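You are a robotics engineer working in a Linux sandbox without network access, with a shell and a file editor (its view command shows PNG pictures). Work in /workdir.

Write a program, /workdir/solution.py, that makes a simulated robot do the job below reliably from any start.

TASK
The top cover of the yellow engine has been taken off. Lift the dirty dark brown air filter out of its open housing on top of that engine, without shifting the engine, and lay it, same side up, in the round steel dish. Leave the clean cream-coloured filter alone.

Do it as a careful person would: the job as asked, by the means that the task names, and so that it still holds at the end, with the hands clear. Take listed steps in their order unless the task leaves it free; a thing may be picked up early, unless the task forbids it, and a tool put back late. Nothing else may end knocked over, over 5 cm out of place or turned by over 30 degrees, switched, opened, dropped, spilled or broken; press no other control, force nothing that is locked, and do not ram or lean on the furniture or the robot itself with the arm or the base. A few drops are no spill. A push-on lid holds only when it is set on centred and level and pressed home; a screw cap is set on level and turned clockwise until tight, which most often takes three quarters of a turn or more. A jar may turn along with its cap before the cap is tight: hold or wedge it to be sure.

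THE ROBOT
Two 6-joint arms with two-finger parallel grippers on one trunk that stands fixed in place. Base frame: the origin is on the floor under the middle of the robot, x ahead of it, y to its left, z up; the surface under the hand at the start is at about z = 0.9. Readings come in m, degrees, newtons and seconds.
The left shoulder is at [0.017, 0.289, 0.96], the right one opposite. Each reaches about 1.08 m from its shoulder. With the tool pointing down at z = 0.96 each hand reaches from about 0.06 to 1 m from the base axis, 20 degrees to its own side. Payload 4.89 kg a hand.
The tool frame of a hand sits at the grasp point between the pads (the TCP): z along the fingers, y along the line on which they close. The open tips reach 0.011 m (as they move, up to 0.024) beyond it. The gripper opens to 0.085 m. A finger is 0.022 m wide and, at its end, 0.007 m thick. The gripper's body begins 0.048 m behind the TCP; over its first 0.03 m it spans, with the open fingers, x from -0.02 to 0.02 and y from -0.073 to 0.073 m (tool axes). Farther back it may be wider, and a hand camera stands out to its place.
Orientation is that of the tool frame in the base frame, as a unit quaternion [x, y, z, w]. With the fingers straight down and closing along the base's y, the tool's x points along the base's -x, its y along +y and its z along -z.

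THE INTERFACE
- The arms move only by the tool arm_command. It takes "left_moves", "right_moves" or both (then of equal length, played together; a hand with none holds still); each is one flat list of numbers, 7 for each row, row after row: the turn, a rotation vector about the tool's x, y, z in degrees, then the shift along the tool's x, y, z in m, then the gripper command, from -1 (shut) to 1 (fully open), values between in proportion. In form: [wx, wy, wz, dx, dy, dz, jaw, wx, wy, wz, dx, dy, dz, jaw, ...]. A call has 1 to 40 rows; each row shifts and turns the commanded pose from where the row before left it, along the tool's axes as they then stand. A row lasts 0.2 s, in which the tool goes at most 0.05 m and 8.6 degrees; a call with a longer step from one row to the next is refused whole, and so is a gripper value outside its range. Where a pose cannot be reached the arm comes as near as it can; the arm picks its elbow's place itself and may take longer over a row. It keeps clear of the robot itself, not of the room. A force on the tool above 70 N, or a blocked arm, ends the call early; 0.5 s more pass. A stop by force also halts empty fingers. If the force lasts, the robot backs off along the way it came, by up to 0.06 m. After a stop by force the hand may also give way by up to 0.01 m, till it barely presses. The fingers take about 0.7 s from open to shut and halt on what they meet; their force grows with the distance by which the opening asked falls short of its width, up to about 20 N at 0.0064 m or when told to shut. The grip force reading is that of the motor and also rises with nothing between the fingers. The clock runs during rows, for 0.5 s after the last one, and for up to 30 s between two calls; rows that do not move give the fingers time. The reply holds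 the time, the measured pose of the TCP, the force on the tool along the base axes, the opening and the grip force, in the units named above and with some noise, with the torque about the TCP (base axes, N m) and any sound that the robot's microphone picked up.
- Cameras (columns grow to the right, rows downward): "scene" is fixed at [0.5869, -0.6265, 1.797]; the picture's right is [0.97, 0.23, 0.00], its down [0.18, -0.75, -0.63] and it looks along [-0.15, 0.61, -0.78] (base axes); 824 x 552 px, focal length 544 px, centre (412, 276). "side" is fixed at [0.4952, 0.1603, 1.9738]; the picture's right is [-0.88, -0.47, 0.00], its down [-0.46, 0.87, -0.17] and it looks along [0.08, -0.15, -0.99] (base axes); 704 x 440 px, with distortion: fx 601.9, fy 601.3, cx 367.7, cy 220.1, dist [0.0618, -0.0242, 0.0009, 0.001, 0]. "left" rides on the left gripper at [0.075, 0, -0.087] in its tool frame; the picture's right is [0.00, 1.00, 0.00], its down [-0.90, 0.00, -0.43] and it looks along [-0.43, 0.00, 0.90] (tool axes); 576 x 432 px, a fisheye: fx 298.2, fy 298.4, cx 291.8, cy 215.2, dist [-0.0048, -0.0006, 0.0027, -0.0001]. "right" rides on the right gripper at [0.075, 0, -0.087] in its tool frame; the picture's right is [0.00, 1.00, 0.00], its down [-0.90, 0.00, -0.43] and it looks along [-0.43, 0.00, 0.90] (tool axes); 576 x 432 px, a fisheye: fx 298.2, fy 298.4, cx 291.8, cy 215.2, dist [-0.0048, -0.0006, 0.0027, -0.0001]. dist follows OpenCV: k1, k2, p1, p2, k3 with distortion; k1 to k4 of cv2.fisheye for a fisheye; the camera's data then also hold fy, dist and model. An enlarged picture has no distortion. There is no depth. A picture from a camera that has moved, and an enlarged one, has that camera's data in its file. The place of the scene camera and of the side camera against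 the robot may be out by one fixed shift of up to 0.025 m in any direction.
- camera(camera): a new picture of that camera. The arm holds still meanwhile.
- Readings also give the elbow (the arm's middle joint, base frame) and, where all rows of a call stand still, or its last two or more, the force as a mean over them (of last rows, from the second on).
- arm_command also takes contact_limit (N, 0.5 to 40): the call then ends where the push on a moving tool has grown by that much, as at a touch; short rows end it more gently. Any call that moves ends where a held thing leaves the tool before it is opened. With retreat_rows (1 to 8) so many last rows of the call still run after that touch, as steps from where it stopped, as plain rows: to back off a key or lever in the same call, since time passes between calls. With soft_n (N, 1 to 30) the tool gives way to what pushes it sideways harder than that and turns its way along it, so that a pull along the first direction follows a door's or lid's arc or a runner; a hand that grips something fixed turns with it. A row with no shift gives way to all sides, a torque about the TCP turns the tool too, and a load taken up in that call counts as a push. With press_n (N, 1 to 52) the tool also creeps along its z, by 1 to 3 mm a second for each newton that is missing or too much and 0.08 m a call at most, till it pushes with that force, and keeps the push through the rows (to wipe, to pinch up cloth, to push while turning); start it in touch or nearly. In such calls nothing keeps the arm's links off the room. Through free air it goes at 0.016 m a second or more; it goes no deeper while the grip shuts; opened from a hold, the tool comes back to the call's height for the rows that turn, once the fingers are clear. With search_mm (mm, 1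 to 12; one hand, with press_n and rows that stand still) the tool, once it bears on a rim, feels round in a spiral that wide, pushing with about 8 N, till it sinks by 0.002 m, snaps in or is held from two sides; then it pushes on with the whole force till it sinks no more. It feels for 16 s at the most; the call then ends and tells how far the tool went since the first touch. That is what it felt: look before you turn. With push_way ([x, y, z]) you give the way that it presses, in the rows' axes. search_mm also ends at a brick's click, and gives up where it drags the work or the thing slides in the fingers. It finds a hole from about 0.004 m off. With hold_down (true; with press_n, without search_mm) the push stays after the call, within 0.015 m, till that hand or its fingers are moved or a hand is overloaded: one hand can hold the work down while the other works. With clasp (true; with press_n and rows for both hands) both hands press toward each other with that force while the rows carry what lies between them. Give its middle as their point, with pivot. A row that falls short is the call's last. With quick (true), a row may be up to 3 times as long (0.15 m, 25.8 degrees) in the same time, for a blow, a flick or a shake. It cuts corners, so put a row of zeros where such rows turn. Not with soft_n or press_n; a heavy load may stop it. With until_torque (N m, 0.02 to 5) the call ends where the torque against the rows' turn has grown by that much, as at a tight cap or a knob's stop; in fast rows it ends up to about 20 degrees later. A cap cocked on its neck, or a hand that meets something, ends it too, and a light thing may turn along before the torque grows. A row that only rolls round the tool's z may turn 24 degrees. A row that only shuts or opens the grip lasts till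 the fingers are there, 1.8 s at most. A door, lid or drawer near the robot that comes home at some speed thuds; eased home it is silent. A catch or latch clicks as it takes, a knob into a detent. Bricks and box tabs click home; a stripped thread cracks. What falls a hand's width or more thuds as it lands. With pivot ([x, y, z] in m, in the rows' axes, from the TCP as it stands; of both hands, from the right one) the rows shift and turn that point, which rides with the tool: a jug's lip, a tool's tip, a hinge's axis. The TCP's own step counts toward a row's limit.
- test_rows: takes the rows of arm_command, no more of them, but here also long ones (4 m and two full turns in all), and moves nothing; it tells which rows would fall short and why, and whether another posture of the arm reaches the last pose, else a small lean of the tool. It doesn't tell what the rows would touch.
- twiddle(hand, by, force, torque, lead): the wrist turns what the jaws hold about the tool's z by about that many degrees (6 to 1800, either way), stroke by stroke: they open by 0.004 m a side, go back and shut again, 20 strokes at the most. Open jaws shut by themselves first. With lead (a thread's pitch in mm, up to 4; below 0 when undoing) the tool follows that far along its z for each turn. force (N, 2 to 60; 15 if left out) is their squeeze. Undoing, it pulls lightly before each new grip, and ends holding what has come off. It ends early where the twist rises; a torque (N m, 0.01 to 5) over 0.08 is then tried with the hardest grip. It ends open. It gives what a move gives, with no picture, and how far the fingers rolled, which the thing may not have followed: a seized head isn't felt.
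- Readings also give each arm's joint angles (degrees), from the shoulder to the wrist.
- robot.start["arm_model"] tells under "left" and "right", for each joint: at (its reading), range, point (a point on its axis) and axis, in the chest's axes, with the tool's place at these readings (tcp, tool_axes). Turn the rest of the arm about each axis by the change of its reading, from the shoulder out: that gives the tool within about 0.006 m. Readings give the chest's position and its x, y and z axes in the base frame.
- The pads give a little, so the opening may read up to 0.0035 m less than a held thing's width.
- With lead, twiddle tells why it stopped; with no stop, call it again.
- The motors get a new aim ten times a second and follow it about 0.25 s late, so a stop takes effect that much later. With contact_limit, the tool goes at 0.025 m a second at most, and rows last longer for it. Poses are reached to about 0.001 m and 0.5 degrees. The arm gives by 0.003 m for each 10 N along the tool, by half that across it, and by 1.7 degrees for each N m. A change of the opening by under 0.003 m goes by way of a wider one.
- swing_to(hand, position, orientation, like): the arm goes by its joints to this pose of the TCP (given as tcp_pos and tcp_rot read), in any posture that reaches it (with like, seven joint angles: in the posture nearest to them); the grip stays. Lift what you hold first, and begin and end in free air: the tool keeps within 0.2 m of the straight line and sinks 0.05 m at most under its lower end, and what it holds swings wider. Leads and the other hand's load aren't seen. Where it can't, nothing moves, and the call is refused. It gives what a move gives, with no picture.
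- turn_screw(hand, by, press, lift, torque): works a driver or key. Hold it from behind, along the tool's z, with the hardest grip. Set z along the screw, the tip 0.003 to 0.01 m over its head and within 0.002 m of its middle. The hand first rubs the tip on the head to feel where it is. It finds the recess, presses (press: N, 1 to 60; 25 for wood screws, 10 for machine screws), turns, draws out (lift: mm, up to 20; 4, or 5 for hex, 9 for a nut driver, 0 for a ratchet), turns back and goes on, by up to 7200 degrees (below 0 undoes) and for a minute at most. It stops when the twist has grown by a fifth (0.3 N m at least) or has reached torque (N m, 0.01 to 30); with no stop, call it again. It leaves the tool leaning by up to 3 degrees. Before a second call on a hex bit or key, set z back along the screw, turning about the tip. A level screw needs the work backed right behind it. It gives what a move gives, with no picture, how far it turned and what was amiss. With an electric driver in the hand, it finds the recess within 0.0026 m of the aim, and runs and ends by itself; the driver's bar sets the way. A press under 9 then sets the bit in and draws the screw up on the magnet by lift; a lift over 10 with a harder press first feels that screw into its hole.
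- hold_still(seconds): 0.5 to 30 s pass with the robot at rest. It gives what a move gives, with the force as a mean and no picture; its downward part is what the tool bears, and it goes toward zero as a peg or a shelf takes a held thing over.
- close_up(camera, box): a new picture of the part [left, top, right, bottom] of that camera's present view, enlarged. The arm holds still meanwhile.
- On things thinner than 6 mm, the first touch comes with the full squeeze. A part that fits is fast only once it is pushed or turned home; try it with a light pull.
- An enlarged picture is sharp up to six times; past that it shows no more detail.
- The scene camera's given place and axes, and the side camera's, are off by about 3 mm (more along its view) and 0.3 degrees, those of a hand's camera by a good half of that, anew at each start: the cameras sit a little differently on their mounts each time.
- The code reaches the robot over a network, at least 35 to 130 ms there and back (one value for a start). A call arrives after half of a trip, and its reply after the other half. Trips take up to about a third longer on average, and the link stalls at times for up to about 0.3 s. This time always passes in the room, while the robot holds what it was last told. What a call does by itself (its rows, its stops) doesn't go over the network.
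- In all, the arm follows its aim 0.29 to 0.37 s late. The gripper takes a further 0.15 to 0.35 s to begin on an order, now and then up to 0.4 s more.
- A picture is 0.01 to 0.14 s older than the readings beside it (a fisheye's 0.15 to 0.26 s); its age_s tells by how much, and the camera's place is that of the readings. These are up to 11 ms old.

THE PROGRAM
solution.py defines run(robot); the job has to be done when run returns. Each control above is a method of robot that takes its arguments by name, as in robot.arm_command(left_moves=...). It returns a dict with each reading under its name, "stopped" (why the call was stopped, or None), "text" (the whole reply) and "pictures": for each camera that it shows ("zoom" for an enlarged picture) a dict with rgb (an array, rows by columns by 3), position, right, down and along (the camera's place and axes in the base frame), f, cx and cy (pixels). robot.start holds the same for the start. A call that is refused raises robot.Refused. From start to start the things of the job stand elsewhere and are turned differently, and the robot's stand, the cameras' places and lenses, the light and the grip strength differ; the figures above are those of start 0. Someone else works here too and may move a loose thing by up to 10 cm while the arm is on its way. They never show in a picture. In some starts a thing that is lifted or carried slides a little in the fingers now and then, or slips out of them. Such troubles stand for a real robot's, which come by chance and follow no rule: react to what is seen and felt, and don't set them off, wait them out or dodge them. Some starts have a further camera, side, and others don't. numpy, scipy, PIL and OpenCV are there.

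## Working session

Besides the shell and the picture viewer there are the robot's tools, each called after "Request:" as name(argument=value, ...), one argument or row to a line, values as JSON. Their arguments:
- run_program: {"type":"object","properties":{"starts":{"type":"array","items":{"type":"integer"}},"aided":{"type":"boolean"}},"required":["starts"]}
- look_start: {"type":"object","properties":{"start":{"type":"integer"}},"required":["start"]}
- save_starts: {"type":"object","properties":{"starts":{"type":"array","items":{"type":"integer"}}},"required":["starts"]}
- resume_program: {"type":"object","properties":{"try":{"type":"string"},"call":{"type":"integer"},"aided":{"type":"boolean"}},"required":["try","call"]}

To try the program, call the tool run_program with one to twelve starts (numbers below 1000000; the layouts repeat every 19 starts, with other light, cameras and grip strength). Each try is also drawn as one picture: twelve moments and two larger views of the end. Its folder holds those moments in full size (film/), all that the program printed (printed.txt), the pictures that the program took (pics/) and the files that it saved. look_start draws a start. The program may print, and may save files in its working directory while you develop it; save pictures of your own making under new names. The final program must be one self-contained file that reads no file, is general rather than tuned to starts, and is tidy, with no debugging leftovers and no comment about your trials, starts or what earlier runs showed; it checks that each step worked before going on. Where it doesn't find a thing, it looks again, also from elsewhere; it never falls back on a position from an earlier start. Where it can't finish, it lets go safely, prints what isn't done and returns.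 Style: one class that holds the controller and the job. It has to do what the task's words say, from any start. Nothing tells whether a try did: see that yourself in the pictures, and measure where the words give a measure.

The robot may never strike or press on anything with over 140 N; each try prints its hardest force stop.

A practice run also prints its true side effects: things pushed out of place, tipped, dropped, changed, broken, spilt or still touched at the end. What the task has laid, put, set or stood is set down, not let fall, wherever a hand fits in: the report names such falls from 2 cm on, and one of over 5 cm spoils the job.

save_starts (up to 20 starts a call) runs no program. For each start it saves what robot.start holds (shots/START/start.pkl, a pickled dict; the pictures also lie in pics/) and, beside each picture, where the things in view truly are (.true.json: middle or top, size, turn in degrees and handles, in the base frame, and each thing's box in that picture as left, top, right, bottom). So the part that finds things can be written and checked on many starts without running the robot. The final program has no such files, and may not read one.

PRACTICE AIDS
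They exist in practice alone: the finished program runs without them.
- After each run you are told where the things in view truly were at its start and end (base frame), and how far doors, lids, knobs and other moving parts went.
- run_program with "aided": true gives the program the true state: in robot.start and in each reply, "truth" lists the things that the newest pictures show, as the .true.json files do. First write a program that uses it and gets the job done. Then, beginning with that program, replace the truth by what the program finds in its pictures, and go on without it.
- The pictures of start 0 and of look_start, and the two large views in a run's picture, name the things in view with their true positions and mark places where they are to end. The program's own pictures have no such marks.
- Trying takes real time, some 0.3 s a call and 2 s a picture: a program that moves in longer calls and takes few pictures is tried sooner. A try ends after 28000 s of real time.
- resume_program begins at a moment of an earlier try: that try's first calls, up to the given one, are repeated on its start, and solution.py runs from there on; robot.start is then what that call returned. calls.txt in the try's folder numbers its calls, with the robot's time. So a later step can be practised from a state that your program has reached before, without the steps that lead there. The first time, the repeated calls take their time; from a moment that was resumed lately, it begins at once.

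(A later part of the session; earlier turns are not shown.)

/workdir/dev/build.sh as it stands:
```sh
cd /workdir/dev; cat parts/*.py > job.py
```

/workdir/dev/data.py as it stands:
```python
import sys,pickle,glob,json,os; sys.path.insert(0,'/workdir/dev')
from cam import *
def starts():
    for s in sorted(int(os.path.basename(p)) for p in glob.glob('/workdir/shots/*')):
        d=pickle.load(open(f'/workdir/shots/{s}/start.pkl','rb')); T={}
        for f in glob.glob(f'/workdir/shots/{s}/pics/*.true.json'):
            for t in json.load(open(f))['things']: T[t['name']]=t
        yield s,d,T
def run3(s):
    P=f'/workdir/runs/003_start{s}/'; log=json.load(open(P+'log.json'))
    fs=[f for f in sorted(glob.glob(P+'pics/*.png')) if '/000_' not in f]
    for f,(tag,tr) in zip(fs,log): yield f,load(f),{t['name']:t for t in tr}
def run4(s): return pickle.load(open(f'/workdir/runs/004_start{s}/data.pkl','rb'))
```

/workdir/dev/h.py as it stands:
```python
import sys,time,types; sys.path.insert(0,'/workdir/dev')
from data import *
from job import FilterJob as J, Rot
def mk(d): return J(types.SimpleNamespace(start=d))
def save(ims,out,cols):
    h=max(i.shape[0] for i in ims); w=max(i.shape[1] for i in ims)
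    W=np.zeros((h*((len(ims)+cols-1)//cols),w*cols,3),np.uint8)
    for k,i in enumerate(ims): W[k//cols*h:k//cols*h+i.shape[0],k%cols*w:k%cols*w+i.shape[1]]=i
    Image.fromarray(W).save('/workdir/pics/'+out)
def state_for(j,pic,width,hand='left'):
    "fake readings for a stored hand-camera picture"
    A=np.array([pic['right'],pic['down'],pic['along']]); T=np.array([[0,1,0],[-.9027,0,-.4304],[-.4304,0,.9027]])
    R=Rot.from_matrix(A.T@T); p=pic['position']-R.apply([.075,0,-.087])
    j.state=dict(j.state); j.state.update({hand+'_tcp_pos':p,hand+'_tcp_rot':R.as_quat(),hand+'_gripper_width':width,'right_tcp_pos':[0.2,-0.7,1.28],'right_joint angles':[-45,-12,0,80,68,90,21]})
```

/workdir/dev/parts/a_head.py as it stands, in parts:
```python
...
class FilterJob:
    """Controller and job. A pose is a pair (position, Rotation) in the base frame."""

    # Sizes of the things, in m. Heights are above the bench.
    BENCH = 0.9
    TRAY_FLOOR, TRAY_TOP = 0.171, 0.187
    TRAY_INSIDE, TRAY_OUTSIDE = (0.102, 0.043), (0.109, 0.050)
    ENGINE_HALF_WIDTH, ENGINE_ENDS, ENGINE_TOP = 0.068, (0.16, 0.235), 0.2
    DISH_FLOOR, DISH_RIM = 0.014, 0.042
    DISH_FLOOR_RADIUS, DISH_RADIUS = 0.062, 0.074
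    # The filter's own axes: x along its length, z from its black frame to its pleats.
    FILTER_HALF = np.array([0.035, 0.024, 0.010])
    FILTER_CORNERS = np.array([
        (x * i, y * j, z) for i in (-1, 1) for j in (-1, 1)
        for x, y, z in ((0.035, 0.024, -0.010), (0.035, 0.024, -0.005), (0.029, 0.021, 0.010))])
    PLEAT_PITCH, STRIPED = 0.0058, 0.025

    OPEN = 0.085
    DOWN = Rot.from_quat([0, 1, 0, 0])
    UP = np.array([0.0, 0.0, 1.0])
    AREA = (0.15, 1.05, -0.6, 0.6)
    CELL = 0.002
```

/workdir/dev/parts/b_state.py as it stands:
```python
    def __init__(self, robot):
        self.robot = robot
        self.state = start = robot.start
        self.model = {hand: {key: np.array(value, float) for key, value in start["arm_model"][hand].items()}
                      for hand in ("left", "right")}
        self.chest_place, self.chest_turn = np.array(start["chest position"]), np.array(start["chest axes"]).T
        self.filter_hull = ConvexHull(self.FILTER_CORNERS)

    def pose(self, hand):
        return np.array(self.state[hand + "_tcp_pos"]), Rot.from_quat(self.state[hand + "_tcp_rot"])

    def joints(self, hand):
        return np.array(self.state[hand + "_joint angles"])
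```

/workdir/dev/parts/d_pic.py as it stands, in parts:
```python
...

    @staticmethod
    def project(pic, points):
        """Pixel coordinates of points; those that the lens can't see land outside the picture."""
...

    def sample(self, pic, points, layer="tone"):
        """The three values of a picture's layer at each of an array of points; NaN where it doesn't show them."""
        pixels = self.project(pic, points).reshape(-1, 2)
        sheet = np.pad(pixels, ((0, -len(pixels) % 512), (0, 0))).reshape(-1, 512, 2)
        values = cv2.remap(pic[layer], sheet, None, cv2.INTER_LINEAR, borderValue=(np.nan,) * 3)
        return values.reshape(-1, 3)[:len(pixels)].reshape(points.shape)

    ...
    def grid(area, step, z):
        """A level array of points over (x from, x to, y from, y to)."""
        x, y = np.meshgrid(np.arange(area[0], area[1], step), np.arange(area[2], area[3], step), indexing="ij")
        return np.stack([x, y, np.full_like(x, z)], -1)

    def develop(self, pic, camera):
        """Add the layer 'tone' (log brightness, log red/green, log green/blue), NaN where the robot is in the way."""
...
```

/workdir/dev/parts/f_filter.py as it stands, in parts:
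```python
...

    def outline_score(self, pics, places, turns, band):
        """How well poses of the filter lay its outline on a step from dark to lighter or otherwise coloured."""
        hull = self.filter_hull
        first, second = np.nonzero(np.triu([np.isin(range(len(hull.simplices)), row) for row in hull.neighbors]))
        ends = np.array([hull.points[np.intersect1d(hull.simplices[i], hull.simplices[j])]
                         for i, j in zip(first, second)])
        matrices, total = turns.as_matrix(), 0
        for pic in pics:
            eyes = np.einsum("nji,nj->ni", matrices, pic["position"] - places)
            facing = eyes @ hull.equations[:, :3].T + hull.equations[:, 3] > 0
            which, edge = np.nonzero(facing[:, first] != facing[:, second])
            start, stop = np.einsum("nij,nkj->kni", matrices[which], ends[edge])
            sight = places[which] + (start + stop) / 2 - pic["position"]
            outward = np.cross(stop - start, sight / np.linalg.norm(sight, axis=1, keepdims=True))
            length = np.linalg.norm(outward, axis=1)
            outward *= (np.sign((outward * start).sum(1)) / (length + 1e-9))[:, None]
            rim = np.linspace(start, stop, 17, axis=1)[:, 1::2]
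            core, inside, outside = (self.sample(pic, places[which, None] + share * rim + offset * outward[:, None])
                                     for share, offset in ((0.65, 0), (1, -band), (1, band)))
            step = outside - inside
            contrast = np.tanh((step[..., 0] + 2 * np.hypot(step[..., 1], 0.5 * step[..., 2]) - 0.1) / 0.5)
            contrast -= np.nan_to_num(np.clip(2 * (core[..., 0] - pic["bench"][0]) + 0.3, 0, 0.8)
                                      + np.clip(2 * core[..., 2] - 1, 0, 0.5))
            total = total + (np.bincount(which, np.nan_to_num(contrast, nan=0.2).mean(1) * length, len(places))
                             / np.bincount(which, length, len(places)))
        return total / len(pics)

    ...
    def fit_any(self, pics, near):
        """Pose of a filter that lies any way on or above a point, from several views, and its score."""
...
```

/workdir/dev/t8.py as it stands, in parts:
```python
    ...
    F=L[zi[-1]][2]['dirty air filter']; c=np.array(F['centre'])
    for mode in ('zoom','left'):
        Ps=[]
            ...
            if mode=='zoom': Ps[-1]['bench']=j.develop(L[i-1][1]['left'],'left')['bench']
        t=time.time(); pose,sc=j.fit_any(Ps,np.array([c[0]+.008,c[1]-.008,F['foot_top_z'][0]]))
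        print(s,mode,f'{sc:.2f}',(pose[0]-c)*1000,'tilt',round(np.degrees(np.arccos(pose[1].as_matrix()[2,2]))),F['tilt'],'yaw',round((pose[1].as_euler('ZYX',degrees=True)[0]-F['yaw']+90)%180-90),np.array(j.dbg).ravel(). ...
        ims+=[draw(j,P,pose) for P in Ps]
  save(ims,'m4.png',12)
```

View /workdir/pics/m4.png

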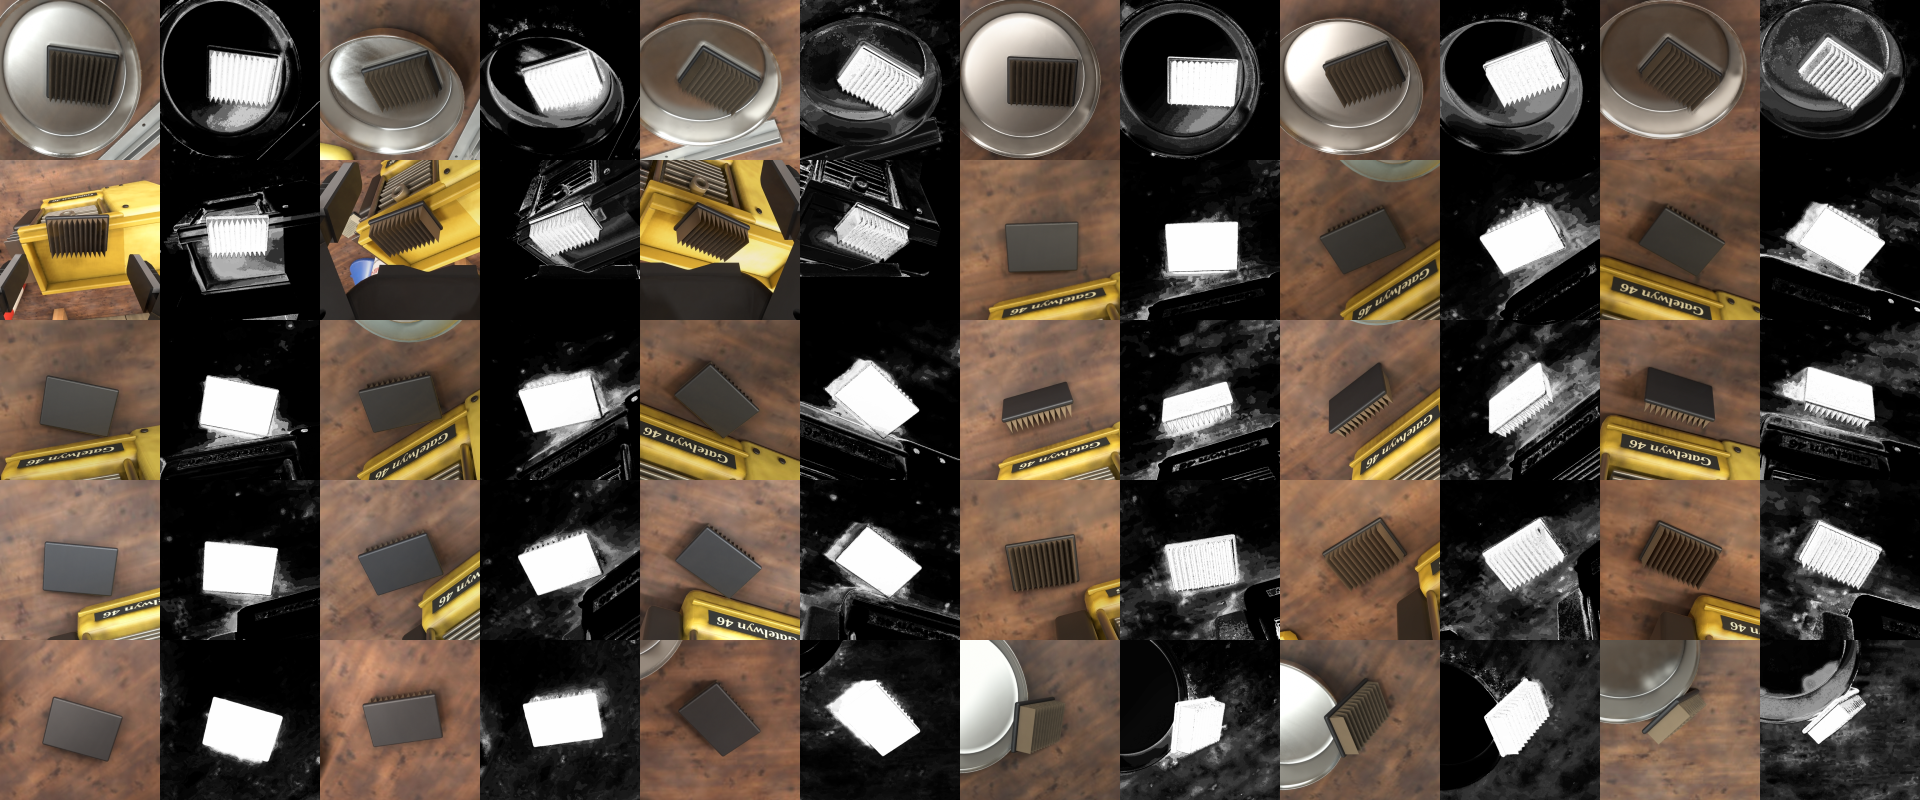

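```bash
cd /workdir/dev; python3 - <<'EOF'
p='parts/d_pic.py'; s=open(p).read()
a=s.index('    def sample'); b=s.index('    @staticmethod\n    def grid')
s=s[:a]+'''    def sample(self, pic, points):
        """A picture's tone at each of an array of points; NaN where it doesn't show them."""
        pixels = self.project(pic, points).reshape(-1, 2)
        sheet = np.pad(pixels, ((0, -len(pixels) % 512), (0, 0))).reshape(-1, 512, 2)
        values = cv2.remap(pic["tone"], sheet, None, cv2.INTER_LINEAR, borderValue=(np.nan,) * 4)
        return values.reshape(-1, values.shape[-1])[:len(pixels)].reshape(*points.shape[:-1], -1)

'''+s[b:]
a=s.index('    @staticmethod\n    def yellow')
s=s[:a]+'''    def single_out(self, pic, near):
        """Add a fourth value to the tone: how much more usual it is close to a point than round about it."""
        tone = pic["tone"][..., :3]
        scale = pic["f"] / np.linalg.norm(near - pic["position"])
        radius = np.hypot(*(np.indices(tone.shape[:2]) - self.project(pic, near)[::-1, None, None])) / scale
        bins = np.clip((np.nan_to_num(tone) - (2, -0.6, -0.6)) / (0.1, 0.03, 0.04), 0, 39).astype(int) @ (1600, 40, 1)
        close, around = (
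            ndimage.gaussian_filter(np.bincount(part, minlength=40 ** 3).reshape(40, 40, 40) / max(len(part), 1), 0.8)
            for part in (bins[np.isfinite(tone[..., 0]) & zone] for zone in (radius < 0.035, radius > 0.055)))
        shaded = np.roll(around, -3, 0)
        share = (close / (close + 3 * around + shaded + 1e-6)).astype(np.float32).ravel()[bins]
        return dict(pic, tone=np.dstack([tone, cv2.GaussianBlur(share, (0, 0), 0.0006 * scale)]))

'''+s[a:]
open(p,'w').write(s)
p='parts/f_filter.py'; s=open(p).read()
a=s.index('        hull = self.filter_hull'); b=s.index('        matrices, total')
s=s[:a]+'        planes, first, second, ends = self.filter_edges\n'+s[b:]
s=s.replace('hull.equations','planes')
a=s.index('            contrast = np.tanh'); b=s.index('            total = total + (np.bin')
s=s[:a]+'''            edge = np.tanh((step[..., 0] + 2 * np.hypot(step[..., 1], 0.5 * step[..., 2]) - 0.1) / 0.5)
            contrast = 0.4 * edge - 0.6 * step[..., 3] - 0.4 * np.nan_to_num(1 - core[..., 3])
'''+s[b:]
s=s.replace('''    def outline_score''','''    def hull_edges(self):
        """The planes of the filter's hull, and for each edge the two planes that meet in it and its ends."""
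        hull = ConvexHull(self.FILTER_CORNERS)
        pairs = [(i, j) for i, row in enumerate(hull.neighbors) for j in row
                 if i < j and not np.allclose(hull.equations[i], hull.equations[j])]
        ends = np.array([hull.points[np.intersect1d(hull.simplices[i], hull.simplices[j])] for i, j in pairs])
        return hull.equations, *np.transpose(pairs), ends

    def outline_score''',1)
open(p,'w').write(s)
p='parts/b_state.py'; s=open(p).read()
s=s.replace('self.filter_hull = ConvexHull(self.FILTER_CORNERS)','self.filter_edges = self.hull_edges()'); open(p,'w').write(s)
s=open('t8.py').read()
s=s.replace("for mode in ('zoom','left')","for mode in ('zoom',)").replace("j.fit_any(Ps,","j.fit_any([j.single_out(P,c+[.008,-.008,0]) for P in Ps],").replace("'m4.png',12","'m4.png',9")
open('t8.py','w').write(s)
EOF
sed -i 's/STRIPED = 0.0058, 0.025/STRIPED = 0.0058, 0.06/' parts/a_head.py
sh build.sh; python3 t8.py
```

```text
8 zoom 0.44 [-0.5  3.3  3.1] tilt 25 0 yaw 0 [0.443, 0.385, 0.433, nan] 7.6
9 zoom 0.53 [-2.8  2.8  2.2] tilt 11 0 yaw 3 [0.53, 0.402, 0.557, nan] 6.8
11 zoom 0.47 [ 1.1 -1.9 -0.9] tilt 11 0 yaw -1 [0.469, 0.382, 0.376, nan] 7.7
12 zoom 0.68 [ 1.4  1.2 -2. ] tilt 178 180 yaw 1 [0.619, 0.003, 0.68, nan] 7.1
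13 zoom 0.60 [ 0.8 -2.6 -1. ] tilt 176 180 yaw 0 [0.555, 0.003, 0.602, nan] 7.3
14 zoom 0.57 [ 0.8 -1.8 -1. ] tilt 96 101 yaw 0 [0.571, nan, 0.61, nan] 6.9
15 zoom 0.65 [ 0.9 -1.8  1.4] tilt 172 180 yaw 0 [0.61, 0.002, 0.648, nan] 6.7
16 zoom 0.61 [-0.2  1.9 -3.1] tilt 11 0 yaw 0 [0.613, 0.536, 0.646, nan] 6.7
17 zoom 0.68 [ 2.2 -0.3 -6.3] tilt 177 180 yaw 0 [0.562, 0.002, 0.68, nan] 7.1
18 zoom 0.56 [-1.1 -0.8 -3.1] tilt 59 59 yaw -2 [0.557, 0.279, 0.5, nan] 7.0
```

```bash
cd /workdir/dev; cat > parts/g_map.py <<'EOF'
    # ------------------------------------------------------------------ what stands on the bench

    def carve(self, pic, doubt):
        """Mark as empty all space through which a picture shows bare wood; doubt is its error of aim in m."""
        light, red, green = np.moveaxis(pic["tone"][..., :3] - pic["bench"], -1, 0)
        wood = (np.abs(light) < 0.55) & (red > -0.09) & (red < 0.2) & (np.abs(green) < 0.17) & (green - red < 0.1)
        scale = pic["f"] / (pic["position"][2] - self.BENCH)
        wood = cv2.medianBlur(wood.astype(np.uint8), 2 * int(0.006 * scale) + 1)
        wood = (cv2.distanceTransform(wood, cv2.DIST_L2, 3) > doubt * scale).astype(np.float32)
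        points = self.voxels[self.solid]
        self.solid[self.solid] = ~(self.sample(dict(pic, tone=wood[..., None].repeat(2, -1)), points)[:, 0] > 0.5)

EOF
python3 - <<'EOF'
p='parts/b_state.py'; s=open(p).read()
s=s.replace('self.hull_edges()\n','''self.hull_edges()
        self.voxels = np.stack([self.grid(self.AREA, 3 * self.CELL, self.BENCH + height)
                                for height in np.arange(0.004, 0.23, 0.01)], 2).astype(np.float32)
        self.solid = np.ones(self.voxels.shape[:3], bool)
'''); open(p,'w').write(s)
EOF
sh build.sh
cat > t10.py <<'EOF'
from h import *
S={s:(d,T) for s,d,T in starts()}; ims=[]
def hm(j,T):
    h=np.cumprod(j.solid,2).sum(2); h2=(j.solid*np.arange(1,j.solid.shape[2]+1)).max(2); out=[]
    for x in (h,h2):
        im=cv2.applyColorMap((x*11).astype(np.uint8),cv2.COLORMAP_JET)[...,::-1].copy(); im[x==0]=0; im=cv2.resize(im,None,fx=2,fy=2,interpolation=0)
        for n,r in (('penetrating oil spray',.033),('steel parts dish',.075),('clean air filter',.035),('nylon door glide',.015)):
            if n in T: c=T[n]['centre']; cv2.circle(im,(int((c[1]+.6)/.003),int((c[0]-.15)/.003)),int(r/.003),(255,255,255),1)
        out.append(im)
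    return out
for s in range(8):
    d,T=S[s]; j=mk(d); t=time.time()
    for c,p in d['pictures'].items():
        if c=='side' and s%2: continue
        j.carve(j.develop(p,c),0.003 if c in('left','right') else 0.018)
    for fn,p,tr in list(run3(s))[:2]:
        state_for(j,p,.085); j.carve(j.develop(p,'left'),.003)
    ims+=hm(j,T)
print(time.time()-t,list(T))
save(ims,'m5.png',4)
EOF
python3 t10.py
```

```text
1.0848159790039062 ['dirty air filter', 'steel parts dish', 'spray button', 'penetrating oil spray', 'steel shim plate', 'small washer']
```

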